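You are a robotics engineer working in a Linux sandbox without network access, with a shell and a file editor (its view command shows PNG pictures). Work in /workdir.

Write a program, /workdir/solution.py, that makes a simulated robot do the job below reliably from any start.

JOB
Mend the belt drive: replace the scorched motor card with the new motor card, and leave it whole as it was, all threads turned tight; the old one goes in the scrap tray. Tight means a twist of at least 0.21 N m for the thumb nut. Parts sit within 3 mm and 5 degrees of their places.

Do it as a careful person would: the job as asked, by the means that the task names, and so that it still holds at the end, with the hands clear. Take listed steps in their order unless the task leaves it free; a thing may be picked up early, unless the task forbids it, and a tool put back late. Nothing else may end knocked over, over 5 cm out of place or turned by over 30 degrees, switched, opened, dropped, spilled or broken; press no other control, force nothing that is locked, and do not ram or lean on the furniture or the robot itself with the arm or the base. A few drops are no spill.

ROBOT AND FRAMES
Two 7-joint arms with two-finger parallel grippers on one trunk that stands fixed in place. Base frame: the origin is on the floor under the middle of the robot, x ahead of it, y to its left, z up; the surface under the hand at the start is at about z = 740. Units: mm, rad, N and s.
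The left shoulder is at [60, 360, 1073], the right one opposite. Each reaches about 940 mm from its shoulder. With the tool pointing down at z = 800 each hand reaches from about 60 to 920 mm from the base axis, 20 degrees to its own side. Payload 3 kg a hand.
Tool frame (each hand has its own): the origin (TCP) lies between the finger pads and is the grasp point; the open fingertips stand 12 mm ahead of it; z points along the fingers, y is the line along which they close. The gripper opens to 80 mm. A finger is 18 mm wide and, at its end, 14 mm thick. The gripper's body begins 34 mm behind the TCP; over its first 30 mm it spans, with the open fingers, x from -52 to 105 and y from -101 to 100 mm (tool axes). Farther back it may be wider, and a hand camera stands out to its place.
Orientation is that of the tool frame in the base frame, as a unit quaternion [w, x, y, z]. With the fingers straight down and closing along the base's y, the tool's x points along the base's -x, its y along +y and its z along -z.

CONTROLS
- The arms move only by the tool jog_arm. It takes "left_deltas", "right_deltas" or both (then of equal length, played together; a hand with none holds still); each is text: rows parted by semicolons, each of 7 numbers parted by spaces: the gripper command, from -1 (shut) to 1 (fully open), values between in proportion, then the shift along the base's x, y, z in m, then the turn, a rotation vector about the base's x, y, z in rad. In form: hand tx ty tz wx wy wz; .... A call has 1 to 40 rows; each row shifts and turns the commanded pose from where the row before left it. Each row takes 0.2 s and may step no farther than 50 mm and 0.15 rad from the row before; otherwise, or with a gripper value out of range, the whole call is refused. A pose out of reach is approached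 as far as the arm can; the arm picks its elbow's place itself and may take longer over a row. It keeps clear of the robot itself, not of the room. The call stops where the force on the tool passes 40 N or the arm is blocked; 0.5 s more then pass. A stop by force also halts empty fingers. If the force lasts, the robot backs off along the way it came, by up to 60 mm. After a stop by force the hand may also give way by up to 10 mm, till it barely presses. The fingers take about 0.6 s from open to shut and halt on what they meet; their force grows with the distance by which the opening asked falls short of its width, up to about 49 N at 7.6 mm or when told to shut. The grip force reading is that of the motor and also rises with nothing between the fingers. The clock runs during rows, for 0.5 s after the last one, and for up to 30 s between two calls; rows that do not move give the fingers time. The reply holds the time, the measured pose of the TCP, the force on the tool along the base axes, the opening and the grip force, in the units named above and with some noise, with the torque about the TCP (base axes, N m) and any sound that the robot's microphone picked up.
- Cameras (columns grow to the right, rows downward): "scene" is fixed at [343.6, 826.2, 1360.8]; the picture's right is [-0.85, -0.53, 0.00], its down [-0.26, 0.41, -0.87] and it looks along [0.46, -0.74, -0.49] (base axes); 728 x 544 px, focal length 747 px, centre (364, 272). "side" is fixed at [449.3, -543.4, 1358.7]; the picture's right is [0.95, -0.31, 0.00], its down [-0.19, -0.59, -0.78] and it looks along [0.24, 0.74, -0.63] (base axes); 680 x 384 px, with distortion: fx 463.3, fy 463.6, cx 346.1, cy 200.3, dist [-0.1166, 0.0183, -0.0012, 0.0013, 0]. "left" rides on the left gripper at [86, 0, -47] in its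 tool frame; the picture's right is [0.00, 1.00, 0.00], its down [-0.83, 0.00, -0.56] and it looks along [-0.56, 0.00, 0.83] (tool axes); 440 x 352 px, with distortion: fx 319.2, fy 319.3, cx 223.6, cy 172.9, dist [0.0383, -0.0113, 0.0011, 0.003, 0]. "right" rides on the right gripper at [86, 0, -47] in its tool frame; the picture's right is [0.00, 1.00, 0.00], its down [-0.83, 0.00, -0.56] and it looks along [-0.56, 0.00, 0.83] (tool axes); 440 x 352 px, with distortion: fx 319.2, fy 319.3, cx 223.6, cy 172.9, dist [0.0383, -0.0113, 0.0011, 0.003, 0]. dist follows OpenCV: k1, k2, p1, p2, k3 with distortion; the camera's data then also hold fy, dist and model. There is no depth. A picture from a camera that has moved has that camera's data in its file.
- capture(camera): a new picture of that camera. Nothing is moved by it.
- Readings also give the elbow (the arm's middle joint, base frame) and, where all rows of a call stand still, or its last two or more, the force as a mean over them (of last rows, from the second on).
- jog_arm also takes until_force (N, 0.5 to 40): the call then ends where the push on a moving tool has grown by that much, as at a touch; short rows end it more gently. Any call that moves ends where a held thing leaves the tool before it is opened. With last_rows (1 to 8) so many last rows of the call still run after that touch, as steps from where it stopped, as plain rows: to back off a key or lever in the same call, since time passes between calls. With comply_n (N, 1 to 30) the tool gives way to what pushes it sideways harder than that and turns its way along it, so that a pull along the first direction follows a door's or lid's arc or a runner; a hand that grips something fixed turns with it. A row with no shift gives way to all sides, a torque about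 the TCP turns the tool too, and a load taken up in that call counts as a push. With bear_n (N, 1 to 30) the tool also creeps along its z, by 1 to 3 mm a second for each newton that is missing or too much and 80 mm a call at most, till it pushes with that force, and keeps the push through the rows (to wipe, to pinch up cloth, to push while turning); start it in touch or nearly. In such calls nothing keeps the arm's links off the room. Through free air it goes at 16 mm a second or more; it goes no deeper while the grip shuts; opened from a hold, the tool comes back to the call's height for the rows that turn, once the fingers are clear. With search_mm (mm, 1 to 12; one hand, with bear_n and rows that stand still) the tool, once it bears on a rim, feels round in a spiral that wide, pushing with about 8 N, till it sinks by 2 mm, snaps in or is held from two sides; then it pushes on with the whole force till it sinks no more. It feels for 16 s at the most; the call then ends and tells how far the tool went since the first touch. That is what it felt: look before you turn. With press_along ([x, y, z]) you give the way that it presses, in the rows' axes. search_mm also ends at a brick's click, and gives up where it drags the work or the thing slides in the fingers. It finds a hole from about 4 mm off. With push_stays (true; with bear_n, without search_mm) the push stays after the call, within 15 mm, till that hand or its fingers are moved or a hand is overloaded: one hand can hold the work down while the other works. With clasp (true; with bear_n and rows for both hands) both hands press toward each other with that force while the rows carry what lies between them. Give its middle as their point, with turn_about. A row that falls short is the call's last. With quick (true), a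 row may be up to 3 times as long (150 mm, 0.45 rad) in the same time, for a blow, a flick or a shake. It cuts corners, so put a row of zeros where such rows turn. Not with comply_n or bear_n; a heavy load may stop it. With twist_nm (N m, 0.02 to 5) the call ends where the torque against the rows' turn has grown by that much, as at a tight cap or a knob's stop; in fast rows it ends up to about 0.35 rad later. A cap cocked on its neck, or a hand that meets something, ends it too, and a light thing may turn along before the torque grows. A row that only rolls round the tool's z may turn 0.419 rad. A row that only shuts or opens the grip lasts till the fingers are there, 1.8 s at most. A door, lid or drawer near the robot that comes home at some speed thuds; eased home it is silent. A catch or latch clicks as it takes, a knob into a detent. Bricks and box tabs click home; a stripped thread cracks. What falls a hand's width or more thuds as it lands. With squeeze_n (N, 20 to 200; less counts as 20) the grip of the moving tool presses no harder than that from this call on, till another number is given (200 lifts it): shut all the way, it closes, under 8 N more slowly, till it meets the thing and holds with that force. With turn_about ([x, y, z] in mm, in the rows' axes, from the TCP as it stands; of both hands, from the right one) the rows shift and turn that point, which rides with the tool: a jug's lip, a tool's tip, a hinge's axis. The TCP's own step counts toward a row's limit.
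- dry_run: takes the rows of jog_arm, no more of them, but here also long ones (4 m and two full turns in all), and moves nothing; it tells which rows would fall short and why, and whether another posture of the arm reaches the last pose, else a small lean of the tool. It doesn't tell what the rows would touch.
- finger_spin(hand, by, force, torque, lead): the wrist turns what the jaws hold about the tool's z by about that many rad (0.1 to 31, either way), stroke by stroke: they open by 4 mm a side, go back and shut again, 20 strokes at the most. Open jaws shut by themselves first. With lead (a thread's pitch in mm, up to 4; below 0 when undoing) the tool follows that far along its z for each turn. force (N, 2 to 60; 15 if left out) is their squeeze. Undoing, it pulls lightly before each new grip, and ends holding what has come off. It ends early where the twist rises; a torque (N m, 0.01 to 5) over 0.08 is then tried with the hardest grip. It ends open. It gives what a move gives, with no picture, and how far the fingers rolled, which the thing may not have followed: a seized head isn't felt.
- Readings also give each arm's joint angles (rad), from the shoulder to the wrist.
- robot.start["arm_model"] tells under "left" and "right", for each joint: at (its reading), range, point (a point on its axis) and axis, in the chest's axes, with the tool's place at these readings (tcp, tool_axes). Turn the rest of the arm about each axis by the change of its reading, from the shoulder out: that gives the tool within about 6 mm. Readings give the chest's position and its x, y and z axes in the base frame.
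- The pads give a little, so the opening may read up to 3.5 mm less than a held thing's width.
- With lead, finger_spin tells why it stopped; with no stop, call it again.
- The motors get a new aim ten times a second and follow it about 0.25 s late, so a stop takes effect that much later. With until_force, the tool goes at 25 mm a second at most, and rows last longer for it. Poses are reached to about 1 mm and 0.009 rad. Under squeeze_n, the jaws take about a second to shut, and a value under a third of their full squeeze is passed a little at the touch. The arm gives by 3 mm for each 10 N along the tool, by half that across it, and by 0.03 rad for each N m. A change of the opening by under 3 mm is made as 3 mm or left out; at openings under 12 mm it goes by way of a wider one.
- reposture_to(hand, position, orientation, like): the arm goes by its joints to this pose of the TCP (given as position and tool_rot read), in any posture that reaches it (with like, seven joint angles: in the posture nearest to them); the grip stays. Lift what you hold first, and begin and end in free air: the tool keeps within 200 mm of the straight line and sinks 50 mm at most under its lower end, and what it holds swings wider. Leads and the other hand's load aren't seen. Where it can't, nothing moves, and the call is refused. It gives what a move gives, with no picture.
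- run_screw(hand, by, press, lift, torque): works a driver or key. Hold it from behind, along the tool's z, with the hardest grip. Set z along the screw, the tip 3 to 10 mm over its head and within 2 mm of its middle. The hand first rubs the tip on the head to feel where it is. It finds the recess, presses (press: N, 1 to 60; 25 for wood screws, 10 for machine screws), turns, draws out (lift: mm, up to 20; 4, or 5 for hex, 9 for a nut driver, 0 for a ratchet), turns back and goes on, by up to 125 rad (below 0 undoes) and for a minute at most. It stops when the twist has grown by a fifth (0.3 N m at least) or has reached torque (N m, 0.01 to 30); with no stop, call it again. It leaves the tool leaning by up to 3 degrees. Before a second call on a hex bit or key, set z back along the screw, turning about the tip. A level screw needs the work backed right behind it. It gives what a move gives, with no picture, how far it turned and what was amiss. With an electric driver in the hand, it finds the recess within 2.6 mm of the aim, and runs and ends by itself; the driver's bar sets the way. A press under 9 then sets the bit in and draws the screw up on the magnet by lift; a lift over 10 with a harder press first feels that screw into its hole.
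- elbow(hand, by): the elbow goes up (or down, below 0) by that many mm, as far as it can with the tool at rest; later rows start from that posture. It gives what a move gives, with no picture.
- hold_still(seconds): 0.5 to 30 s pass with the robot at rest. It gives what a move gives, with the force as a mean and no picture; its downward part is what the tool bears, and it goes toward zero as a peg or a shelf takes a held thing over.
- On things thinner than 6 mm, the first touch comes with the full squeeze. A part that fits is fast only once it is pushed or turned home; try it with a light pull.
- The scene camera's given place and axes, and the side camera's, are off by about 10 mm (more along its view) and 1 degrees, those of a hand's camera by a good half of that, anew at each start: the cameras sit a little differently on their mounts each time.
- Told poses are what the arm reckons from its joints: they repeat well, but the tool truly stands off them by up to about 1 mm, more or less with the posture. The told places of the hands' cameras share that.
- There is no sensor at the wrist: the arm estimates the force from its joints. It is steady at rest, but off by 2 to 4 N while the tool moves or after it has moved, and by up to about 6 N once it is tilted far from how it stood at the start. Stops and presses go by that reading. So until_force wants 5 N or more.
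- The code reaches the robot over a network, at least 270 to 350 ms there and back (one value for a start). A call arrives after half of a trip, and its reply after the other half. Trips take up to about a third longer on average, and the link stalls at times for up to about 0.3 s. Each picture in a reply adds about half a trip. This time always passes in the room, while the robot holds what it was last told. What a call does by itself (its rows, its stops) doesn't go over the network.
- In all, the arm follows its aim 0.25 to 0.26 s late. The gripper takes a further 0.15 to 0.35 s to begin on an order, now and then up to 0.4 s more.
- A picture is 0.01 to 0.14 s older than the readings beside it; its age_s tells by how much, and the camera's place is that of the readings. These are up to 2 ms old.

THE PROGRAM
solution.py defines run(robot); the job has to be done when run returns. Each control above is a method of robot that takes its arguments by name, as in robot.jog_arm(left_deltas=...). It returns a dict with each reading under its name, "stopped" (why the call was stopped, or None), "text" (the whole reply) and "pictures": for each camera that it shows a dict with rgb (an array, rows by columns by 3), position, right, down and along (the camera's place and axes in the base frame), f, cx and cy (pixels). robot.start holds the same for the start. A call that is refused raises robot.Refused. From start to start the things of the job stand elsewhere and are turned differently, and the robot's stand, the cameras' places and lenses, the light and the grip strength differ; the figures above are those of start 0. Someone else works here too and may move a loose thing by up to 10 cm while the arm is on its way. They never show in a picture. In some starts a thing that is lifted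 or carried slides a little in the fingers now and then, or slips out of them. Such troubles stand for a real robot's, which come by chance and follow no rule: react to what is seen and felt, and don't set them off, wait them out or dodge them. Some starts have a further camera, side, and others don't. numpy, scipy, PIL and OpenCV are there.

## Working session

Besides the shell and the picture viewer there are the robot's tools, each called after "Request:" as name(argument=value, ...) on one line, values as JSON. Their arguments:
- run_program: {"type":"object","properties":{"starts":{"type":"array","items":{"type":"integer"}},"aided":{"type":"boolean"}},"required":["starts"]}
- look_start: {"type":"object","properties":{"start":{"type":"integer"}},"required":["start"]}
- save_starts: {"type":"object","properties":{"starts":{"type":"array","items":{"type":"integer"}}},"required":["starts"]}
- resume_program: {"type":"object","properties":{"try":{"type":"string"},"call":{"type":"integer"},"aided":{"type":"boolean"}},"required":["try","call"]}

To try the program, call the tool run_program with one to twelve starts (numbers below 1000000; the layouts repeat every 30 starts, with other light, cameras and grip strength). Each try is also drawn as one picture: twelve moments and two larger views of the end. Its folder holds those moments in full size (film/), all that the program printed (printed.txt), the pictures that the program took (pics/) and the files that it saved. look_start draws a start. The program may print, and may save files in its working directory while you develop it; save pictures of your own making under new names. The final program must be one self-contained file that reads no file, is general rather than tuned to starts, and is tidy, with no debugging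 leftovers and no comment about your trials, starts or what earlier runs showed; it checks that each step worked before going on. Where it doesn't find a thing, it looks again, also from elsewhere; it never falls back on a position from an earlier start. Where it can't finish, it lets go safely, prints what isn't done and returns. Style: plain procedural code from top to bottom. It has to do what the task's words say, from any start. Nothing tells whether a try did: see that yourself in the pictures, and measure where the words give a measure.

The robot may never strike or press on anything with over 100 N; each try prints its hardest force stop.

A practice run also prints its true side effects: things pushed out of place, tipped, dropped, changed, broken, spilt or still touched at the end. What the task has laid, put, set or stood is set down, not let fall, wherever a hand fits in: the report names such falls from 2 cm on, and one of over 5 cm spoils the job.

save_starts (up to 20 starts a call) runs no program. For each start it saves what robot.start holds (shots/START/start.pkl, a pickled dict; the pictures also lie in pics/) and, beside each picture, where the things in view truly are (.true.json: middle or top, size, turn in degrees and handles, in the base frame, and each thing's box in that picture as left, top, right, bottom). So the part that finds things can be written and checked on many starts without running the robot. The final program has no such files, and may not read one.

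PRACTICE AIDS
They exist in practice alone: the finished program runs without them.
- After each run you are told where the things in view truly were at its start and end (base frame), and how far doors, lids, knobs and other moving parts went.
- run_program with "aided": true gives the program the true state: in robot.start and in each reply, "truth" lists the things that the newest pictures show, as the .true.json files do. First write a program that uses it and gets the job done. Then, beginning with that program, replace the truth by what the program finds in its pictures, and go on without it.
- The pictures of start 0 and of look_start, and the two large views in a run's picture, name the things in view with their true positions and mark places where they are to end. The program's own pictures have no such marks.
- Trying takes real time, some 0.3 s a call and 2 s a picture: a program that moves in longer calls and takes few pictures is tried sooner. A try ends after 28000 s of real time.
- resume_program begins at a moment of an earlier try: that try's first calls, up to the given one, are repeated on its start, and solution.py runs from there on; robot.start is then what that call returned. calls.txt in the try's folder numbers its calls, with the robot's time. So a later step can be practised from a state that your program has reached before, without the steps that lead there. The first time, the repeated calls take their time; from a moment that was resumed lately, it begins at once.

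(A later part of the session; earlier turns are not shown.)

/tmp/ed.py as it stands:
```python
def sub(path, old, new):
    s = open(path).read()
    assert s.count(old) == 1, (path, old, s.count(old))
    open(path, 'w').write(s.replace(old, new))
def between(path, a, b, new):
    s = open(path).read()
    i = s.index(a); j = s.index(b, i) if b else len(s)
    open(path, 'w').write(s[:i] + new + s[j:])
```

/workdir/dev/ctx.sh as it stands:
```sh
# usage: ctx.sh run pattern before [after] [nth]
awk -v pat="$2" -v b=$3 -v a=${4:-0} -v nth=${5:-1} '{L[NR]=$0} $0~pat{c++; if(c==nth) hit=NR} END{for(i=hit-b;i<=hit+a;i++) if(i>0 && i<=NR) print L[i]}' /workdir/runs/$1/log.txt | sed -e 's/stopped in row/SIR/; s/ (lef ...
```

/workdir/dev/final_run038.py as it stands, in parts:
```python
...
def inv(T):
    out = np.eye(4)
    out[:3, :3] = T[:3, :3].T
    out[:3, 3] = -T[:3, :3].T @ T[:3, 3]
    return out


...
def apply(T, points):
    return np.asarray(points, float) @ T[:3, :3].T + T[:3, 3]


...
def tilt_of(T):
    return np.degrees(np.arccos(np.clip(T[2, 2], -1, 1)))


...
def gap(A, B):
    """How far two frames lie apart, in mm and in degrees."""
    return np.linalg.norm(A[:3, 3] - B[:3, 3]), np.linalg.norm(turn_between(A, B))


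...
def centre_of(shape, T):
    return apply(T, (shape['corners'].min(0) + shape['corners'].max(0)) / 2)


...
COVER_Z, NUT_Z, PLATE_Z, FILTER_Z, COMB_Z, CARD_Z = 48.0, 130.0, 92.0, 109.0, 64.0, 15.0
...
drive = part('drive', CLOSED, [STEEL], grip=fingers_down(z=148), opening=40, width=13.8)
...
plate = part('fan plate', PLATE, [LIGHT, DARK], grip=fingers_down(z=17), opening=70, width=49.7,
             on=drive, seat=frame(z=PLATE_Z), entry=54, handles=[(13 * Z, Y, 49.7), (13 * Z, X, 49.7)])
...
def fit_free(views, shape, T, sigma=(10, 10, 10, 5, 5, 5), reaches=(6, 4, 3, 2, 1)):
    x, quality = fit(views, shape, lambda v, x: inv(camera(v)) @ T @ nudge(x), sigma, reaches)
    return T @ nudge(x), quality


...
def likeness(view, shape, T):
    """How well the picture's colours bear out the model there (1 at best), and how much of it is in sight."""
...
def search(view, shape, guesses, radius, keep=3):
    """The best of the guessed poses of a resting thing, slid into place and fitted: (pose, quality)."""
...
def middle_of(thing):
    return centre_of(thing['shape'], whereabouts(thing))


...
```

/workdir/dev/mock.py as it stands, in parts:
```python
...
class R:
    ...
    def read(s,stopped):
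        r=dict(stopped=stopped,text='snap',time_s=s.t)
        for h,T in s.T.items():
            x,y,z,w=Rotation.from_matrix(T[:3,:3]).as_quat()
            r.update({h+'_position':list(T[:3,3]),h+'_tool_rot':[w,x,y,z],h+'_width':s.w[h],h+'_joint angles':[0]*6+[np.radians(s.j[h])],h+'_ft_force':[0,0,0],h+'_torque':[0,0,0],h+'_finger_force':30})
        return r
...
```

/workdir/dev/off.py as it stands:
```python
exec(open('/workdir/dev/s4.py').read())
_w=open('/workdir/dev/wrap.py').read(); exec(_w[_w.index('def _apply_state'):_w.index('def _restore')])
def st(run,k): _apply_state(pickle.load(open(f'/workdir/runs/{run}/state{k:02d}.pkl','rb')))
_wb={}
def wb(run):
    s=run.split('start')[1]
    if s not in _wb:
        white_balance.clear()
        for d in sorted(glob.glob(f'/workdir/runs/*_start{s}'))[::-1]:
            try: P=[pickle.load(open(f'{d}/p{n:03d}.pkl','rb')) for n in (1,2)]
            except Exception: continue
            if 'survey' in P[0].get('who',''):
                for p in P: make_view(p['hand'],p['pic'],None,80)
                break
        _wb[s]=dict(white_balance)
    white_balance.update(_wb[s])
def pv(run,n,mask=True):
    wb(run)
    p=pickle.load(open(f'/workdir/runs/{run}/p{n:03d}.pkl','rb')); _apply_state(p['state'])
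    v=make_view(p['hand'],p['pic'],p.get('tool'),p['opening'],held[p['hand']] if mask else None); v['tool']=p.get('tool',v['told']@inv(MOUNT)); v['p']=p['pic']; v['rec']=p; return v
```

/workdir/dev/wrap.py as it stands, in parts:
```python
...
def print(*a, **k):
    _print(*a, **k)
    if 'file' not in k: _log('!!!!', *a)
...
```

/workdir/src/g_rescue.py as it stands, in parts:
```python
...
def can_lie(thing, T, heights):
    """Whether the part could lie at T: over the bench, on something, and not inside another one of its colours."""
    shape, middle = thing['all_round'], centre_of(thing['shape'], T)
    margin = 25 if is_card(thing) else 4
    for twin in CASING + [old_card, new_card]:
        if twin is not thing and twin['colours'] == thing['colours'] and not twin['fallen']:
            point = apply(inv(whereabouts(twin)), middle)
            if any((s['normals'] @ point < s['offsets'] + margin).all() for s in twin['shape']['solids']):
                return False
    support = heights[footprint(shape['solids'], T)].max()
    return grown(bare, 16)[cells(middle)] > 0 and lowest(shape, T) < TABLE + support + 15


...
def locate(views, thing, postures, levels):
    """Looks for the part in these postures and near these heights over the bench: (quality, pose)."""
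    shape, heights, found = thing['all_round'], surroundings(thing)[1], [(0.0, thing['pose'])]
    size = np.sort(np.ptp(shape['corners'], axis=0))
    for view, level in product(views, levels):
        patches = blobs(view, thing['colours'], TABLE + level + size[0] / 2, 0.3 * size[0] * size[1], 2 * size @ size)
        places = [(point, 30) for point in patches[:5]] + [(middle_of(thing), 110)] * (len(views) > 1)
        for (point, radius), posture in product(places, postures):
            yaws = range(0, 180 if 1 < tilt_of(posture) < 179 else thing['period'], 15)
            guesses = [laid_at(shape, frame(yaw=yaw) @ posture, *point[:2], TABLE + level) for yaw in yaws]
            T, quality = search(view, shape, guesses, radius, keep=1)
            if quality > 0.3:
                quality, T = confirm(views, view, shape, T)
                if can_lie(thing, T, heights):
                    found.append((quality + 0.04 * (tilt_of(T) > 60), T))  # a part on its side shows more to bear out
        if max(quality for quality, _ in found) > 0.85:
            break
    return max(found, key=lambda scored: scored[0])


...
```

Request:
run_program(starts=[96,97,98,99,101,102,104,105,111,112,116,119], aided=true)

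```text
start 96: the program ran to its end; ended at 692 s after 244 calls; force stops 0; side effects: none; picture: runs/039_start96/film.png
truly, at the start (base frame, mm): drive chassis middle [668.0, 109.0, 810.0], turned -103.0 degrees; drive cover middle [668.0, 109.0, 842.0], turned -103.0 degrees; motor card middle [772.0, 326.0, 781.0], turned -69.0 degrees; thumb nut middle [685.0, 184.0, 878.0], turned -103.0 degrees; thumb nut middle [650.0, 34.0, 878.0], turned -103.0 degrees; scrap top [767.0, -132.0, 744.0], turned -5.0 degrees; scrap tray middle [767.0, -132.0, 752.0], turned -5.0 degrees; card holder middle [772.0, 326.0, 752.0], turned -69.0 degrees
truly, at the end (base frame, mm): drive chassis middle [624.0, 60.0, 810.0], turned -90.0 degrees; card comb middle [621.0, -216.0, 749.0], turned -135.0 degrees; card comb middle [634.0, 540.0, 749.0], turned -90.0 degrees; fan plate middle [620.0, 276.0, 750.0], turned -90.0 degrees; air filter middle [632.0, 444.0, 747.0], turned -91.0 degrees; drive cover middle [622.0, -420.0, 794.0], turned -90.0 degrees; speed card middle [654.0, 60.0, 791.0], turned -90.0 degrees; motor card middle [772.0, 326.0, 781.0], turned -69.0 degrees; brake card middle [594.0, 60.0, 791.0], turned -90.0 degrees; thumb nut middle [622.0, -374.0, 830.0], turned -46.0 degrees; thumb nut middle [622.0, -466.0, 830.0], turned -35.0 degrees; scorched motor card middle [768.0, -112.0, 747.0], turned -5.0 degrees; scrap top [767.0, -132.0, 744.0], turned -5.0 degrees
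Setback: the air filter did not come down flat.
Setback: the card comb did not come down flat.
Setback: the scorched card slipped out of the fingers.
recovered at scrap_old_card
sim 692 real 1198 calls 244 pics 52

start 97: the program ran to its end; ended at 752 s after 288 calls; force stops 0; side effects: none; picture: runs/039_start97/film.png
truly, at the start (base frame, mm): drive chassis middle [695.0, 168.0, 810.0], turned -135.0 degrees; drive cover middle [695.0, 168.0, 842.0], turned -135.0 degrees; motor card middle [909.0, 216.0, 781.0], turned -73.0 degrees; thumb nut middle [750.0, 223.0, 878.0], turned -135.0 degrees; thumb nut middle [641.0, 113.0, 878.0], turned -135.0 degrees; scrap top [788.0, -170.0, 744.0], turned -114.0 degrees; scrap tray middle [788.0, -170.0, 752.0], turned -114.0 degrees
truly, at the end (base frame, mm): drive chassis middle [631.0, 21.0, 810.0], turned -91.0 degrees; card comb middle [646.0, -480.0, 749.0], turned -90.0 degrees; card comb middle [631.0, -194.0, 749.0], turned -90.0 degrees; fan plate middle [634.0, -337.0, 750.0], turned -90.0 degrees; air filter middle [644.0, 455.0, 747.0], turned -90.0 degrees; drive cover middle [631.0, 239.0, 794.0], turned -90.0 degrees; speed card middle [660.0, 20.0, 791.0], turned -91.0 degrees; motor card middle [798.0, 245.0, 781.0], turned -79.0 degrees; brake card middle [601.0, 21.0, 791.0], turned -91.0 degrees; thumb nut middle [630.0, 286.0, 830.0], turned -46.0 degrees; thumb nut middle [633.0, 191.0, 830.0], turned -35.0 degrees; scorched motor card middle [805.0, -179.0, 747.0], turned -116.0 degrees; scrap top [788.0, -170.0, 744.0], turned -114.0 degrees
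Setback: the scorched card slipped out of the fingers.
recovered at scrap_old_card
sim 752 real 1297 calls 288 pics 54

start 98: the program ran to its end; ended at 1815 s after 528 calls; force stops 0; side effects: dr burnt card was dropped, not set down; picture: runs/039_start98/film.png
truly, at the start (base frame, mm): drive chassis middle [687.0, 254.0, 810.0], turned -106.0 degrees; drive cover middle [687.0, 254.0, 842.0], turned -106.0 degrees; motor card middle [906.0, 367.0, 781.0], turned -90.0 degrees; thumb nut middle [709.0, 328.0, 878.0], turned -106.0 degrees; thumb nut middle [666.0, 180.0, 878.0], turned -106.0 degrees; scrap top [791.0, -3.0, 744.0], turned 125.0 degrees
truly, at the end (base frame, mm): drive chassis middle [624.0, 182.0, 810.0], turned -90.0 degrees; card comb middle [633.0, -335.0, 749.0], turned -90.0 degrees; card comb middle [632.0, -419.0, 749.0], turned -90.0 degrees; fan plate middle [620.0, -84.0, 750.0], turned -90.0 degrees; air filter middle [632.0, -240.0, 747.0], turned -90.0 degrees; drive cover middle [632.0, 395.0, 794.0], turned -90.0 degrees; speed card middle [654.0, 182.0, 791.0], turned -90.0 degrees; motor card middle [837.0, 367.0, 781.0], turned -90.0 degrees; brake card middle [594.0, 182.0, 791.0], turned -90.0 degrees; thumb nut middle [633.0, 441.0, 830.0], turned -48.0 degrees; thumb nut middle [632.0, 349.0, 830.0], turned -47.0 degrees; scorched motor card middle [708.0, 259.0, 776.0], turned 89.0 degrees; scrap top [791.0, -3.0, 744.0], turned 125.0 degrees; loupe middle [610.0, -730.0, 767.0], turned -90.0 degrees
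Setback: the scorched card slipped out of the fingers.
Setback: the scorched card is not to be seen.
Setback: the fingers did not get round the scorched card.
Setback: the scorched card is not to be seen.
Setback: the scorched card is not to be seen.
Setback: the scorched card is not to be seen.
Setback: the scorched card is not to be seen.
Setback: the scorched card is not to be seen.
FAILED scrap_old_card
sim 1814 real 3204 calls 528 pics 164

start 99: the program ran to its end; ended at 895 s after 374 calls; force stops 0; side effects: none; picture: runs/039_start99/film.png
truly, at the start (base frame, mm): drive chassis middle [702.0, 152.0, 810.0], turned -103.0 degrees; drive cover middle [702.0, 152.0, 842.0], turned -103.0 degrees; motor card middle [823.0, 434.0, 781.0], turned -59.0 degrees; thumb nut middle [720.0, 227.0, 878.0], turned -103.0 degrees; thumb nut middle [685.0, 77.0, 878.0], turned -103.0 degrees; scrap top [775.0, -97.0, 744.0], turned -112.0 degrees
truly, at the end (base frame, mm): drive chassis middle [624.0, 60.0, 810.0], turned -90.0 degrees; drive cover middle [624.0, 61.0, 842.0], turned -90.0 degrees; motor card middle [624.0, 60.0, 791.0], turned -90.0 degrees; thumb nut middle [624.0, 107.0, 878.0], turned -47.0 degrees; thumb nut middle [625.0, 15.0, 878.0], turned -38.0 degrees; scorched motor card middle [794.0, -105.0, 747.0], turned -112.0 degrees; scrap top [775.0, -97.0, 744.0], turned -112.0 degrees; loupe middle [610.0, -680.0, 767.0], turned -90.0 degrees; swab tube middle [618.0, -750.0, 782.0], turned -90.0 degrees
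Setback: the left arm fell short.
sim 895 real 1630 calls 374 pics 82

start 101: the program ran to its end; ended at 779 s after 303 calls; force stops 0; side effects: none; picture: runs/039_start101/film.png
truly, at the start (base frame, mm): drive chassis middle [788.0, -49.0, 810.0], turned -152.0 degrees; drive cover middle [788.0, -49.0, 842.0], turned -152.0 degrees; motor card middle [875.0, 275.0, 781.0], turned -104.0 degrees; thumb nut middle [856.0, -14.0, 878.0], turned -152.0 degrees; thumb nut middle [720.0, -85.0, 878.0], turned -152.0 degrees; scrap top [805.0, -273.0, 744.0], turned -91.0 degrees; scrap tray middle [805.0, -273.0, 752.0], turned -91.0 degrees
truly, at the end (base frame, mm): drive chassis middle [680.0, 42.0, 810.0], turned -90.0 degrees; card comb middle [873.0, -432.0, 749.0], turned -90.0 degrees; fan plate middle [704.0, -457.0, 750.0], turned 0.0 degrees; air filter middle [681.0, -240.0, 747.0], turned 0.0 degrees; drive cover middle [680.0, 372.0, 794.0], turned -91.0 degrees; speed card middle [710.0, 42.0, 791.0], turned -90.0 degrees; motor card middle [680.0, 42.0, 791.0], turned -90.0 degrees; brake card middle [650.0, 42.0, 791.0], turned -90.0 degrees; thumb nut middle [682.0, 417.0, 830.0], turned -49.0 degrees; thumb nut middle [680.0, 324.0, 830.0], turned -38.0 degrees; scorched motor card middle [823.0, -276.0, 747.0], turned -88.0 degrees; scrap top [805.0, -273.0, 744.0], turned -91.0 degrees
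Setback: the new card slipped out of the fingers.
recovered at fit_new_card
sim 779 real 1396 calls 303 pics 58

start 102: the program ran to its end; ended at 665 s after 251 calls; force stops 0; side effects: none; picture: runs/039_start102/film.png
truly, at the start (base frame, mm): drive chassis middle [809.0, 118.0, 810.0], turned -140.0 degrees; drive cover middle [809.0, 118.0, 842.0], turned -140.0 degrees; motor card middle [740.0, 415.0, 781.0], turned -75.0 degrees; thumb nut middle [867.0, 168.0, 878.0], turned -140.0 degrees; thumb nut middle [750.0, 69.0, 878.0], turned -140.0 degrees; scrap top [841.0, -231.0, 744.0], turned -75.0 degrees; card holder middle [740.0, 415.0, 752.0], turned -75.0 degrees
truly, at the end (base frame, mm): drive chassis middle [633.0, 40.0, 810.0], turned -91.0 degrees; card comb middle [633.0, 397.0, 749.0], turned -90.0 degrees; card comb middle [644.0, 517.0, 749.0], turned -45.0 degrees; fan plate middle [621.0, 252.0, 750.0], turned -90.0 degrees; air filter middle [644.0, -216.0, 747.0], turned 0.0 degrees; drive cover middle [655.0, -396.0, 794.0], turned 0.0 degrees; speed card middle [663.0, 40.0, 791.0], turned -91.0 degrees; motor card middle [633.0, 41.0, 791.0], turned -91.0 degrees; brake card middle [603.0, 41.0, 791.0], turned -91.0 degrees; thumb nut middle [609.0, -395.0, 830.0], turned 43.0 degrees; thumb nut middle [702.0, -396.0, 830.0], turned 45.0 degrees; scorched motor card middle [861.0, -227.0, 747.0], turned -73.0 degrees; scrap top [841.0, -231.0, 744.0], turned -75.0 degrees; loupe middle [610.0, -680.0, 767.0], turned -90.0 degrees; swab tube middle [618.0, -750.0, 782.0], turned -90.0 degrees
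Setback: the fan plate did not come down flat.
Setback: the new card slipped out of the fingers.
recovered at fit_new_card
sim 665 real 1200 calls 251 pics 54

start 104: the program ran to its end; ended at 1049 s after 413 calls; force stops 0; side effects: none; picture: runs/039_start104/film.png
truly, at the start (base frame, mm): drive chassis middle [756.0, 146.0, 810.0], turned -67.0 degrees; drive cover middle [756.0, 146.0, 842.0], turned -67.0 degrees; motor card middle [918.0, 298.0, 781.0], turned -115.0 degrees; thumb nut middle [726.0, 217.0, 878.0], turned -67.0 degrees; thumb nut middle [785.0, 75.0, 878.0], turned -67.0 degrees; scrap top [793.0, -229.0, 744.0], turned -57.0 degrees; scrap tray middle [793.0, -229.0, 752.0], turned -57.0 degrees
truly, at the end (base frame, mm): drive chassis middle [680.0, 40.0, 810.0], turned -90.0 degrees; fan plate middle [680.0, 40.0, 842.0], turned -90.0 degrees; air filter middle [692.0, -313.0, 747.0], turned -135.0 degrees; drive cover middle [680.0, 263.0, 794.0], turned -90.0 degrees; speed card middle [710.0, 39.0, 791.0], turned -90.0 degrees; motor card middle [680.0, 39.0, 791.0], turned -90.0 degrees; brake card middle [650.0, 40.0, 791.0], turned -90.0 degrees; thumb nut middle [680.0, 309.0, 830.0], turned -46.0 degrees; thumb nut middle [679.0, 215.0, 830.0], turned -40.0 degrees; scorched motor card middle [811.0, -218.0, 747.0], turned -58.0 degrees; scrap top [793.0, -229.0, 744.0], turned -57.0 degrees
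Setback: the fan plate slipped out of the fingers.
Setback: the fan plate slipped out of the fingers.
recovered at refit
sim 1048 real 1711 calls 413 pics 89

start 105: the program ran to its end; ended at 1150 s after 498 calls; force stops 0; side effects: none; picture: runs/039_start105/film.png
truly, at the start (base frame, mm): drive chassis middle [730.0, 115.0, 810.0], turned -142.0 degrees; drive cover middle [730.0, 115.0, 842.0], turned -142.0 degrees; motor card middle [874.0, 354.0, 781.0], turned -86.0 degrees; thumb nut middle [790.0, 162.0, 878.0], turned -142.0 degrees; thumb nut middle [669.0, 68.0, 878.0], turned -142.0 degrees; scrap top [727.0, -115.0, 744.0], turned 21.0 degrees; card holder middle [874.0, 354.0, 752.0], turned -86.0 degrees; scrap tray middle [727.0, -115.0, 752.0], turned 21.0 degrees
truly, at the end (base frame, mm): drive chassis middle [624.0, 60.0, 810.0], turned -90.0 degrees; drive cover middle [623.0, 61.0, 842.0], turned -90.0 degrees; motor card middle [624.0, 60.0, 791.0], turned -90.0 degrees; thumb nut middle [626.0, 109.0, 878.0], turned -46.0 degrees; thumb nut middle [625.0, 15.0, 878.0], turned -46.0 degrees; scorched motor card middle [719.0, -96.0, 747.0], turned 22.0 degrees; scrap top [727.0, -115.0, 744.0], turned 21.0 degrees; loupe middle [610.0, -730.0, 767.0], turned -90.0 degrees
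Setback: the card comb slipped out of the fingers.
Setback: the card comb did not come down flat.
Setback: the fingers missed the fan plate.
Setback: the cover slipped out of the fingers.
recovered at refit
sim 1150 real 1971 calls 498 pics 115

start 111: the program ran to its end; ended at 911 s after 359 calls; force stops 0; side effects: none; picture: runs/039_start111/film.png
truly, at the start (base frame, mm): drive chassis middle [772.0, 157.0, 810.0], turned -84.0 degrees; drive cover middle [772.0, 157.0, 842.0], turned -84.0 degrees; motor card middle [951.0, 339.0, 781.0], turned -55.0 degrees; thumb nut middle [763.0, 233.0, 878.0], turned -84.0 degrees; thumb nut middle [780.0, 80.0, 878.0], turned -84.0 degrees; scrap top [823.0, -254.0, 744.0], turned -87.0 degrees; scrap tray middle [823.0, -254.0, 752.0], turned -87.0 degrees
truly, at the end (base frame, mm): drive chassis middle [672.0, 21.0, 810.0], turned -90.0 degrees; fan plate middle [668.0, -192.0, 750.0], turned -90.0 degrees; drive cover middle [668.0, -431.0, 794.0], turned -90.0 degrees; speed card middle [702.0, 21.0, 791.0], turned -90.0 degrees; motor card middle [672.0, 21.0, 791.0], turned -90.0 degrees; brake card middle [642.0, 21.0, 791.0], turned -90.0 degrees; thumb nut middle [669.0, -385.0, 830.0], turned -48.0 degrees; thumb nut middle [667.0, -477.0, 830.0], turned -34.0 degrees; scorched motor card middle [835.0, -253.0, 747.0], turned -88.0 degrees; scrap top [823.0, -254.0, 744.0], turned -87.0 degrees
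Setback: the new card slipped out of the fingers.
recovered at fit_new_card
sim 910 real 1516 calls 359 pics 63

start 112: the program ran to its end; ended at 924 s after 338 calls; force stops 2, the hardest at 40 N; side effects: none; picture: runs/039_start112/film.png
truly, at the start (base frame, mm): drive chassis middle [822.0, 255.0, 810.0], turned -119.0 degrees; drive cover middle [822.0, 255.0, 842.0], turned -119.0 degrees; motor card middle [942.0, 483.0, 781.0], turned -65.0 degrees; thumb nut middle [859.0, 323.0, 878.0], turned -119.0 degrees; thumb nut middle [784.0, 188.0, 878.0], turned -119.0 degrees; scrap top [810.0, 24.0, 744.0], turned -166.0 degrees
truly, at the end (base frame, mm): drive chassis middle [681.0, 180.0, 810.0], turned -90.0 degrees; card comb middle [692.0, -192.0, 749.0], turned -135.0 degrees; fan plate middle [669.0, 444.0, 750.0], turned -90.0 degrees; air filter middle [668.0, -95.0, 747.0], turned -90.0 degrees; drive cover middle [680.0, 648.0, 794.0], turned -90.0 degrees; speed card middle [711.0, 180.0, 791.0], turned -91.0 degrees; motor card middle [681.0, 180.0, 791.0], turned -90.0 degrees; brake card middle [651.0, 180.0, 791.0], turned -90.0 degrees; thumb nut middle [680.0, 695.0, 830.0], turned -62.0 degrees; thumb nut middle [680.0, 601.0, 830.0], turned -48.0 degrees; scorched motor card middle [828.0, 12.0, 747.0], turned -165.0 degrees; scrap top [810.0, 24.0, 744.0], turned -166.0 degrees; loupe middle [660.0, -630.0, 767.0], turned -90.0 degrees
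Setback: the card comb slipped out of the fingers.
Setback: the card comb slipped out of the fingers.
recovered at refit
sim 924 real 1610 calls 338 pics 67

start 116: the program ran to its end; ended at 759 s after 203 calls; force stops 1, the hardest at 40 N; side effects: none; picture: runs/039_start116/film.png
truly, at the start (base frame, mm): drive chassis middle [752.0, 233.0, 810.0], turned -96.0 degrees; drive cover middle [752.0, 233.0, 842.0], turned -96.0 degrees; motor card middle [913.0, 255.0, 781.0], turned -110.0 degrees; thumb nut middle [759.0, 310.0, 878.0], turned -96.0 degrees; thumb nut middle [744.0, 156.0, 878.0], turned -96.0 degrees; scrap top [809.0, -51.0, 744.0], turned 44.0 degrees; scrap tray middle [809.0, -51.0, 752.0], turned 44.0 degrees
truly, at the end (base frame, mm): drive chassis middle [680.0, 121.0, 810.0], turned -91.0 degrees; fan plate middle [681.0, 121.0, 842.0], turned -90.0 degrees; air filter middle [681.0, 121.0, 856.0], turned -91.0 degrees; drive cover middle [680.0, 349.0, 794.0], turned -90.0 degrees; motor card middle [848.0, 303.0, 781.0], turned -110.0 degrees; thumb nut middle [680.0, 395.0, 830.0], turned -48.0 degrees; thumb nut middle [679.0, 302.0, 830.0], turned -46.0 degrees; scrap top [809.0, -51.0, 744.0], turned 44.0 degrees
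Setback: the air filter slipped out of the fingers.
Setback: the air filter cannot be taken where it lies.
Setback: the air filter cannot be taken where it lies.
Setback: the air filter cannot be taken where it lies.
Setback: the air filter cannot be taken where it lies.
Setback: the air filter cannot be taken where it lies.
Setback: the air filter cannot be taken where it lies.
Setback: the air filter cannot be taken where it lies.
FAILED park
sim 758 real 1487 calls 203 pics 49

start 119: the program ran to its end; ended at 918 s after 335 calls; force stops 1, the hardest at 40 N; side effects: none; picture: runs/039_start119/film.png
truly, at the start (base frame, mm): drive chassis middle [750.0, 130.0, 810.0], turned -147.0 degrees; drive cover middle [750.0, 130.0, 842.0], turned -147.0 degrees; motor card middle [954.0, 237.0, 781.0], turned -116.0 degrees; thumb nut middle [815.0, 171.0, 878.0], turned -147.0 degrees; thumb nut middle [685.0, 88.0, 878.0], turned -147.0 degrees; scrap top [803.0, -217.0, 744.0], turned -129.0 degrees; scrap tray middle [803.0, -217.0, 752.0], turned -129.0 degrees
truly, at the end (base frame, mm): drive chassis middle [671.0, 22.0, 810.0], turned -90.0 degrees; card comb middle [800.0, 407.0, 749.0], turned 0.0 degrees; card comb middle [645.0, -181.0, 749.0], turned 0.0 degrees; fan plate middle [669.0, -408.0, 750.0], turned -90.0 degrees; air filter middle [680.0, 456.0, 747.0], turned -90.0 degrees; drive cover middle [679.0, 239.0, 794.0], turned -90.0 degrees; speed card middle [701.0, 22.0, 791.0], turned -90.0 degrees; motor card middle [838.0, 242.0, 781.0], turned -105.0 degrees; brake card middle [641.0, 23.0, 791.0], turned -90.0 degrees; thumb nut middle [685.0, 280.0, 830.0], turned -59.0 degrees; thumb nut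 middle [679.0, 192.0, 830.0], turned -28.0 degrees; scorched motor card middle [802.0, -218.0, 747.0], turned -129.0 degrees; scrap top [803.0, -217.0, 744.0], turned -129.0 degrees
Setback: the cover slipped out of the fingers.
Setback: the air filter did not come down flat.
Setback: the fan plate slipped out of the fingers.
Setback: the fan plate did not come down flat.
Setback: the scorched card slipped out of the fingers.
recovered at scrap_old_card
sim 918 real 1596 calls 335 pics 65
```

```bash
cd /workdir && cp dev/final_run038.py solution.py; grep -h PUSH runs/039_*/log.txt | sort -k2,3; sh dev/ctx.sh 039_start116 'DROP' 6 32 1 190; grep -H 'its limit' runs/039_*/log.txt | cut -c1-130
```

```text
PUSH 1.5 0 lean 0 went 52 of 48 [-3.0, 0.1, 1.5] None
PUSH 1.5 0 lean 12 went 112 of 112 [-1.6, -0.5, -0.2] None
PUSH 1.5 0 lean 12 went 65 of 67 [-3.7, -1.5, 0.6] None
PUSH 1.5 0 lean 12 went 79 of 80 [-2.2, 0.7, 0.4] None
PUSH 1.5 0 lean 20 went 110 of 147 [0.9, 1.0, 0.2] stop
PUSH 1.5 0 lean 20 went 28 of 114 [0.4, 0.6, 1.6] stop
PUSH 1.5 0 lean 20 went 30 of 107 [0.5, 1.1, 1.5] 40N
PUSH 2.5 2.5 lean 12 went 65 of 66 [-1.8, 0.3, 0.2] None
PUSH 2.5 2.5 lean 12 went 93 of 94 [-2.3, 0.7, -0.8] None
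PUSH 2.5 2.5 lean 20 went 21 of 104 [-0.5, -1.1, -0.6] 40N
PUSH 2.5 2.5 lean 20 went 22 of 106 [0.5, -0.4, 1.6] stop
PUSH 2.5 2.5 lean 20 went 23 of 94 [-1.4, -0.5, -0.6] stop
PUSH 2.5 2.5 lean 20 went 25 of 121 [2.0, -0.4, 1.0] stop
PUSH 2.5 2.5 lean 20 went 26 of 121 [-1.0, 0.7, 1.3] stop
PUSH 2.5 2.5 lean 20 went 33 of 129 [-0.7, 0.2, 1.1] stop
PUSH 3 0 lean 0 went 45 of 55 [-1.8, -0.1, 0.2] stop
PUSH 3 0 lean 12 went 65 of 66 [-3.0, -0.3, 1.1] None
PUSH 3 0 lean 12 went 84 of 84 [-4.3, -0.3, 0.8] None
PUSH 3 0 lean 20 went 18 of 100 [0.7, -0.2, -0.5] stop
PUSH 3 0 lean 20 went 28 of 112 [-1.2, 0.1, 0.5] stop
PUSH 3 0 lean 20 went 31 of 112 [1.9, 0.6, 1.5] 40N
PUSH 3 0 lean 20 went 39 of 135 [-2.0, 0.2, 0.2] stop
PUSH 3 0 lean 20 went 41 of 86 [-2.3, -1.0, -0.4] stop
PUSH 3 0 lean 20 went 67 of 100 [-0.5, -0.2, 2.4] 40N
#152 l go<settle<descend [680.4, 120.6, 883.6] y-91 l0 e -0.3 -0.1 -0.4|0.0 0.3 -0.3 F -1 -1 -1 Tz 0.13 w 75.9 0.0 j-67 
#153 l feel<sink<descend [680.6, 120.6, 862.2] y-91 l0 e 0.2 0.0 0.2|0.0 0.0 -0.0 F -0 -1 -0 Tz 0.13 w 75.9 0.1 j-67 
#154 l set_jaws<grasp<pick [680.5, 120.6, 862.4] y-91 l0 e -0.1 0.0 0.2|0.0 0.0 0.0 F -0 -1 -0 Tz 0.13 w 57.3 45.5 j-67 
   took air filter (680.7 120.7 849.0|-90.7 0.0 0.0) [0.08 0.   0.4  0.   0.   0.  ]
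#155 l feel<lift<pick [680.1, 120.8, 872.2] y-91 l0 e -0.4 0.2 -0.2|0.0 0.0 0.0 F -1 -0 -0 Tz -0.13 w 57.3 46.0 j-67 
#156 l go<lift<pick [680.8, 120.5, 935.0] y-91 l0 e 0.7 -0.3 0.0|0.0 0.0 -0.0 F -1 -0 -1 Tz -0.2 w 57.3 46.1 j-67 
DROP ('air filter', 'lifted')
#157 l pick<park [680.9, 120.4, 934.9] y-91 l0 e 0.1 -0.1 -0.1|0.0 0.0 0.0 F -1 -1 -1 Tz -0.2 w 67.4 0.1 j-67 
#158 l pick<park [680.9, 120.4, 934.9] y-91 l0 e 0.0 0.0 0.0|0.0 0.0 0.0 F -1 -1 -1 Tz -0.2 w 0.0 36.0 j-67 
!!!! Setback: the air filter slipped out of the fingers.
#159 l set_jaws<recover [680.9, 120.4, 934.9] y-91 l0 e 0.0 0.0 0.0|0.0 0.0 0.0 F -1 -1 -1 Tz -0.21 w 9.9 0.1 j-67 
#160 l go<travel<look_round [629.0, 141.1, 978.3] y-21 l10 e -0.5 0.8 0.8|-0.1 -0.1 0.1 F -1 -0 -0 Tz -0.14 w 79.8 0.0 j-1 
#161 PIC 29 left look_round<find_part<make_ready
#162 l go<travel<look_round [645.1, 78.9, 976.6] y49 l10 e 0.4 -0.1 -0.9|0.2 0.1 0.2 F -1 -0 -1 Tz -0.22 w 79.8 0.0 j64 
#163 PIC 30 left look_round<find_part<make_ready
#164 l go<travel<look_round [681.5, 175.2, 977.6] y-92 l10 e -0.4 -0.4 0.1|0.1 -0.0 -0.5 F -1 -2 -1 Tz -0.09 w 79.8 0.1 j-66 
#165 PIC 31 left look_round<find_part<make_ready
   locate air filter 3 3 0.59 (643.7 97.4 806.4|89.7 -4.1 -89.5)
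     TRUE air filter [681.0, 121.0, 856.0] -91.0 0 [849.0, 863.0]
   locate air filter 3 8 0.58 (680.5 117.7 850.2|-6.9 6.8 -7.8)
     TRUE air filter [681.0, 121.0, 856.0] -91.0 0 [849.0, 863.0]
   rescue air filter None
   rescue air filter None
!!!! Setback: the air filter cannot be taken where it lies.
#166 l go<travel<look_round [586.7, 120.2, 1037.0] y-24 l10 e 0.2 -0.1 0.1|-0.3 -0.1 0.1 F -0 -1 -1 Tz -0.07 w 79.8 0.1 j0 
#167 PIC 32 left look_round<find_part<make_ready
#168 l go<travel<look_round [598.2, 58.3, 1037.0] y46 l10 e 0.1 0.2 0.1|-0.0 0.3 0.2 F -1 0 -0 Tz -0.2 w 79.8 0.0 j67 
#169 PIC 33 left look_round<find_part<make_ready
#170 l go<travel<look_round [640.7, 151.9, 1037.2] y-94 l10 e -0.3 -0.4 0.3|0.2 -0.0 0.0 F 0 -1 -0 Tz -0.15 w 79.8 0.0 j-67 
#171 PIC 34 left look_round<find_part<make_ready
   locate air filter 3 3 0.70 (657.2 52.9 807.2|-0.6 1.7 97.6)
     TRUE air filter [681.0, 121.0, 856.0] -91.0 0 [849.0, 863.0]
   locate air filter 3 8 0.49 (642.1 61.3 750.9|91.2 0.0 22.0)
     TRUE air filter [681.0, 121.0, 856.0] -91.0 0 [849.0, 863.0]
   rescue air filter None
   rescue air filter None
!!!! Setback: the air filter cannot be taken where it lies.
#172 l go<travel<look_round [608.4, 71.4, 1035.9] y-28 l10 e 0.0 -0.2 -0.8|0.0 0.0 0.1 F 0 -0 -1 Tz 0.02 w 79.8 0.0 j0 
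#173 PIC 35 left look_round<find_part<make_ready
runs/039_start112/log.txt:#61 152/280 l  [816.0, 453.8, 757.6] y17 l20 e -75.6 -16.2 1.7|0.2 -0.1 0.1 F 0 1 2 Tz 0.09 w 79.9 0.2 j
runs/039_start112/log.txt:#85 209/349 l  [810.4, 459.4, 758.1] y12 l20 e -80.2 -11.4 0.5|-0.1 0.1 -4.1 F 2 1 2 Tz 0.06 w 79.9 0.0 
runs/039_start116/log.txt:#60 168/293 l  [808.6, 311.5, 757.8] y-20 l20 e -70.2 45.1 -1.6|0.1 -0.0 -0.2 F -0 -1 -1 Tz 0.17 w 80.0 
runs/039_start119/log.txt:#81 196/321 l  [859.0, 254.2, 757.8] y-13 l20 e -32.7 5.4 0.7|-0.1 -0.2 -0.2 F -0 -0 2 Tz -0.06 w 80.0 0
```

```bash
cd /workdir && sh dev/ctx.sh 039_start98 'DROP' 2 130 1 170 | grep 'locate\|TRUE\|!!!\|rescue\|shove\|PIC.*look_round' | head -48
```

```text
!!!! Setback: the scorched card slipped out of the fingers.
     TRUE scrap [791.0, -3.0, 744.0] 125.0 None None
     TRUE scrap tray [791.0, -3.0, 752.0] 125.0 0 [740.0, 765.0]
#268 PIC 46 left look_round<find_part<scrap_old_card
#270 PIC 47 left look_round<find_part<scrap_old_card
#272 PIC 48 left look_round<find_part<scrap_old_card
   locate scorched card 3 7 0.00 (706.9 90.5 740.0|-90.1 0.0 0.0)
     TRUE scorched motor card [708.0, 259.0, 776.0] 90.0 180 [740.0, 812.0]
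   locate scorched card 3 8 0.48 (715.7 256.4 780.9|89.1 4.9 -24.7)
     TRUE scorched motor card [708.0, 259.0, 776.0] 90.0 180 [740.0, 812.0]
   locate scorched card 1 7 0.00 (706.9 90.5 740.0|-90.1 0.0 0.0)
     TRUE scorched motor card [708.0, 259.0, 776.0] 90.0 180 [740.0, 812.0]
   locate scorched card 1 7 0.00 (706.9 90.5 740.0|-90.1 0.0 0.0)
     TRUE scorched motor card [708.0, 259.0, 776.0] 90.0 180 [740.0, 812.0]
   locate scorched card 1 7 0.00 (706.9 90.5 740.0|-90.1 0.0 0.0)
     TRUE scorched motor card [708.0, 259.0, 776.0] 90.0 180 [740.0, 812.0]
   locate scorched card 1 7 0.00 (706.9 90.5 740.0|-90.1 0.0 0.0)
     TRUE scorched motor card [708.0, 259.0, 776.0] 90.0 180 [740.0, 812.0]
   locate scorched card 1 7 0.00 (706.9 90.5 740.0|-90.1 0.0 0.0)
     TRUE scorched motor card [708.0, 259.0, 776.0] 90.0 180 [740.0, 812.0]
   locate scorched card 1 7 0.75 (835.2 360.7 741.1|89.2 0.0 86.0)
     TRUE scorched motor card [708.0, 259.0, 776.0] 90.0 180 [740.0, 812.0]
#290 PIC 55 left look_round<find_part<scrap_old_card
#292 PIC 56 left look_round<find_part<scrap_old_card
#294 PIC 57 left look_round<find_part<scrap_old_card
   locate scorched card 3 7 0.40 (681.7 280.3 740.0|89.9 0.0 0.0)
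     TRUE scorched motor card [708.0, 259.0, 776.0] 90.0 180 [740.0, 812.0]
   locate scorched card 3 8 0.42 (655.5 381.3 740.6|90.4 0.0 45.0)
     TRUE scorched motor card [708.0, 259.0, 776.0] 90.0 180 [740.0, 812.0]
   locate scorched card 1 7 0.00 (871.1 360.1 740.0|-90.1 0.0 0.0)
     TRUE scorched motor card [708.0, 259.0, 776.0] 90.0 180 [740.0, 812.0]
   locate scorched card 1 7 0.70 (907.1 382.4 740.7|89.7 0.0 -65.0)
     TRUE scorched motor card [708.0, 259.0, 776.0] 90.0 180 [740.0, 812.0]
#300 PIC 60 left look_round<find_part<scrap_old_card
#302 PIC 61 left look_round<find_part<scrap_old_card
#304 PIC 62 left look_round<find_part<scrap_old_card
   locate scorched card 3 7 0.45 (643.9 320.5 740.7|90.8 0.0 65.0)
     TRUE scorched motor card [708.0, 259.0, 776.0] 90.0 180 [740.0, 812.0]
   locate scorched card 3 8 0.48 (685.5 314.6 740.3|88.5 0.0 22.0)
     TRUE scorched motor card [708.0, 259.0, 776.0] 90.0 180 [740.0, 812.0]
!!!! Setback: the scorched card is not to be seen.
     TRUE scrap [791.0, -3.0, 744.0] 125.0 None None
     TRUE scrap tray [791.0, -3.0, 752.0] 125.0 0 [740.0, 765.0]
#308 PIC 64 left look_round<find_part<scrap_old_card
#310 PIC 65 left look_round<find_part<scrap_old_card
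#312 PIC 66 left look_round<find_part<scrap_old_card
   locate scorched card 3 7 0.00 (706.9 90.5 740.0|-90.1 0.0 0.0)
     TRUE scorched motor card [708.0, 259.0, 776.0] 90.0 180 [740.0, 812.0]
```

```bash
cd /workdir && cat > /tmp/e4.py <<'E'
exec(open('/tmp/ed.py').read())
g='src/g_rescue.py'
sub(g,'''    """Whether the part could lie at T: over the bench, on something, and not inside another one of its colours."""
    shape, middle = thing['all_round'], centre_of(thing['shape'], T)
''','''    """Whether the part could lie at T: over the bench, on something, and neither under the fan plate nor in a twin."""
    shape, middle = thing['all_round'], centre_of(thing['shape'], T)
    if plate['on'] is drive and (np.abs(apply(inv(drive['pose']), middle)) < [90, 61, PLATE_Z]).all():
        return False
''')
sub(g,'''        places = [(point, 30) for point in patches[:5]] + [(middle_of(thing), 110)] * (len(views) > 1)
        for (point, radius), posture in product(places, postures):''','''        last_seen = [(middle_of(thing), 20), (middle_of(thing), 110)] if len(views) > 1 else []
        for (point, radius), posture in product([(point, 30) for point in patches[:5]] + last_seen, postures):''')
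E
python /tmp/e4.py; cat > /tmp/t3.py <<'E'
exec(open('/workdir/dev/off.py').read())
import re
def cases(pat,name):
    for d in sorted(glob.glob(pat)):
        run=d.split('/')[-1]
        try: L=open(d+'/log.txt').read().split('\n')
        except Exception: continue
        pics=[];k=0;step=0
        for i,l in enumerate(L):
            if l.startswith('==== STEP'): step=int(l.split()[2])
            m=re.search(r'PIC (\d+) \w+ look_round',l)
            if m: pics.append(int(m.group(1)))
            if l.startswith('   locate '+name+' 3') and len(pics)>=3:
                yield run,step,pics[-3:],l.strip(),L[i+1].strip() if 'TRUE' in L[i+1] else ''; pics=[]
if __name__=='__main__':
  n=0
  for run,step,P,l,tr in cases('/workdir/runs/0[23][0-9]_start*','air filter'):
    if run<'027' or (run=='039_start116' and P[0]>32): continue
    n+=1
    if n%2!=int(sys.argv[1]): continue
    try: st(run,step); V=[pv(run,p) for p in P]
    except Exception as e: print(run,'skip',e); continue
    t=air_filter; S=drive['pose']@t['seat']
    T,q=fit_free(V,t['shape'],S,(3,3,3,2,2,2),(3,2,1.5,1)); al=min(likeness(v,t['shape'],T)[0] for v in V)
    t0=time.time(); q2,T2=locate(V,t,t['postures'],(0,60,120))
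    print(run,P[0],'plate on' if plate['on'] else 'off','seat q %.2f like %.2f gap %.1f'%(q,al,gap(S,T)[0]),'| new %.2f'%q2,T2[:3,3].round(),round(tilt_of(T2)),'%.0fs'%(time.time()-t0),'| old',l[22:60],flush=True)
E
(OMP_NUM_THREADS=1 timeout 170 python /tmp/t3.py 0 > /tmp/o0 2>&1 & OMP_NUM_THREADS=1 timeout 170 python /tmp/t3.py 1 > /tmp/o1 2>&1; wait); sort /tmp/o0 /tmp/o1
```

```text
027_start47 26 plate on seat q 0.00 like -1.00 gap 0.0 | new 0.84 [681. 301. 740.] 0 20s | old 0.88 (680.5 300.5 740.0|-0.2 0.0 0.0)
028_start65 72 plate on seat q 0.30 like -1.00 gap 1.4 | new 0.95 [629. 246. 740.] 0 2s | old 0.95 (629.5 245.7 740.0|42.9 0.0 0.0)
028_start71 26 plate on seat q 0.00 like -1.00 gap 0.0 | new 0.96 [ 677. -171.  740.] 0 3s | old 0.93 (677.0 -170.6 740.0|64.8 0.0 0.0)
030_start78 27 plate on seat q 0.00 like -1.00 gap 0.0 | new 0.96 [ 630. -219.  740.] 0 2s | old 0.96 (629.6 -219.0 740.0|0.3 0.0 0.0)
030_start79 73 plate on seat q 0.00 like -1.00 gap 0.0 | new 0.66 [614. 247. 740.] 0 19s | old 0.81 (650.3 110.0 807.5|179.5 0.4 80.0
030_start79 76 plate on seat q 0.27 like 0.70 gap 3.8 | new 0.95 [614. 247. 740.] 0 3s | old 0.95 (613.7 246.7 740.0|2.6 0.0 0.0)
032_start86 89 plate on seat q 0.00 like -1.00 gap 0.0 | new 0.88 [691. 553. 740.] 0 3s | old 0.88 (690.5 553.2 740.0|-0.7 0.0 0.0)
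032_start88 83 plate on seat q 0.00 like -1.00 gap 0.0 | new 0.95 [ 638. -214.  740.] 0 3s | old 0.95 (637.8 -214.2 740.0|5.5 0.0 0.0)
032_start88 87 plate on seat q 0.00 like -1.00 gap 0.0 | new 0.65 [ 620. -179.  740.] 0 21s | old 0.65 (620.0 -179.1 740.0|0.7 0.0 0.0)
032_start88 93 plate on seat q 0.00 like -1.00 gap 0.0 | new 0.67 [ 622. -193.  740.] 0 25s | old 0.67 (622.1 -193.1 740.0|14.3 0.0 0.0)
032_start88 97 plate on seat q 0.00 like -1.00 gap 0.0 | new 0.66 [ 629. -182.  740.] 0 21s | old 0.66 (629.3 -182.2 740.0|38.4 0.0 0.0)
033_start93 26 off seat q 0.00 like -1.00 gap 0.0 | new 0.99 [683. 409. 740.] 0 2s | old 0.99 (683.3 409.0 740.0|-0.1 0.0 0.0)
033_start93 30 off seat q 0.00 like -1.00 gap 0.0 | new 0.90 [685. 459. 740.] 0 3s | old 0.90 (685.2 459.4 740.0|1.5 0.0 0.0)
036_start98 29 plate on seat q 0.00 like -1.00 gap 0.0 | new 0.97 [ 632. -241.  740.] 0 2s | old 0.97 (632.4 -241.5 740.0|0.3 0.0 0.0)
039_start116 29 plate on seat q 0.96 like 0.85 gap 0.6 | new 0.49 [645. 132. 857.] 86 15s | old 0.59 (643.7 97.4 806.4|89.7 -4.1 -89.5
039_start116 32 plate on seat q 0.93 like 0.89 gap 0.8 | new 0.62 [632. 103. 858.] 90 13s | old 0.70 (657.2 52.9 807.2|-0.6 1.7 97.6)
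039_start119 40 plate on seat q 0.00 like -1.00 gap 0.0 | new 0.78 [681. 457. 740.] 0 17s | old 0.78 (680.9 457.1 740.0|0.3 0.0 0.0)
039_start96 28 plate on seat q 0.00 like -1.00 gap 0.0 | new 0.65 [632. 444. 740.] 0 17s | old 0.65 (631.8 444.1 740.0|-0.5 0.0 0.0)
```

```bash
cd /workdir && ls && ls src && cmp solution.py dev/final_run038.py && echo same && diff <(cat src/[a-h]_*.py) dev/final_run038.py
```

```text
dev
log.txt
pics
runs
shots
solution.py
src
start0
v
a_geom.py
b_parts.py
c_vision.py
d_motion.py
e_plan.py
f_handle.py
g_rescue.py
h_job.py
same
1338c1338
<     """Whether the part could lie at T: over the bench, on something, and neither under the fan plate nor in a twin."""
---
>     """Whether the part could lie at T: over the bench, on something, and not inside another one of its colours."""
1340,1341d1339
<     if plate['on'] is drive and (np.abs(apply(inv(drive['pose']), middle)) < [90, 61, PLATE_Z]).all():
<         return False
1375,1376c1373,1374
<         last_seen = [(middle_of(thing), 20), (middle_of(thing), 110)] if len(views) > 1 else []
<         for (point, radius), posture in product([(point, 30) for point in patches[:5]] + last_seen, postures):
---
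>         places = [(point, 30) for point in patches[:5]] + [(middle_of(thing), 110)] * (len(views) > 1)
>         for (point, radius), posture in product(places, postures):
```

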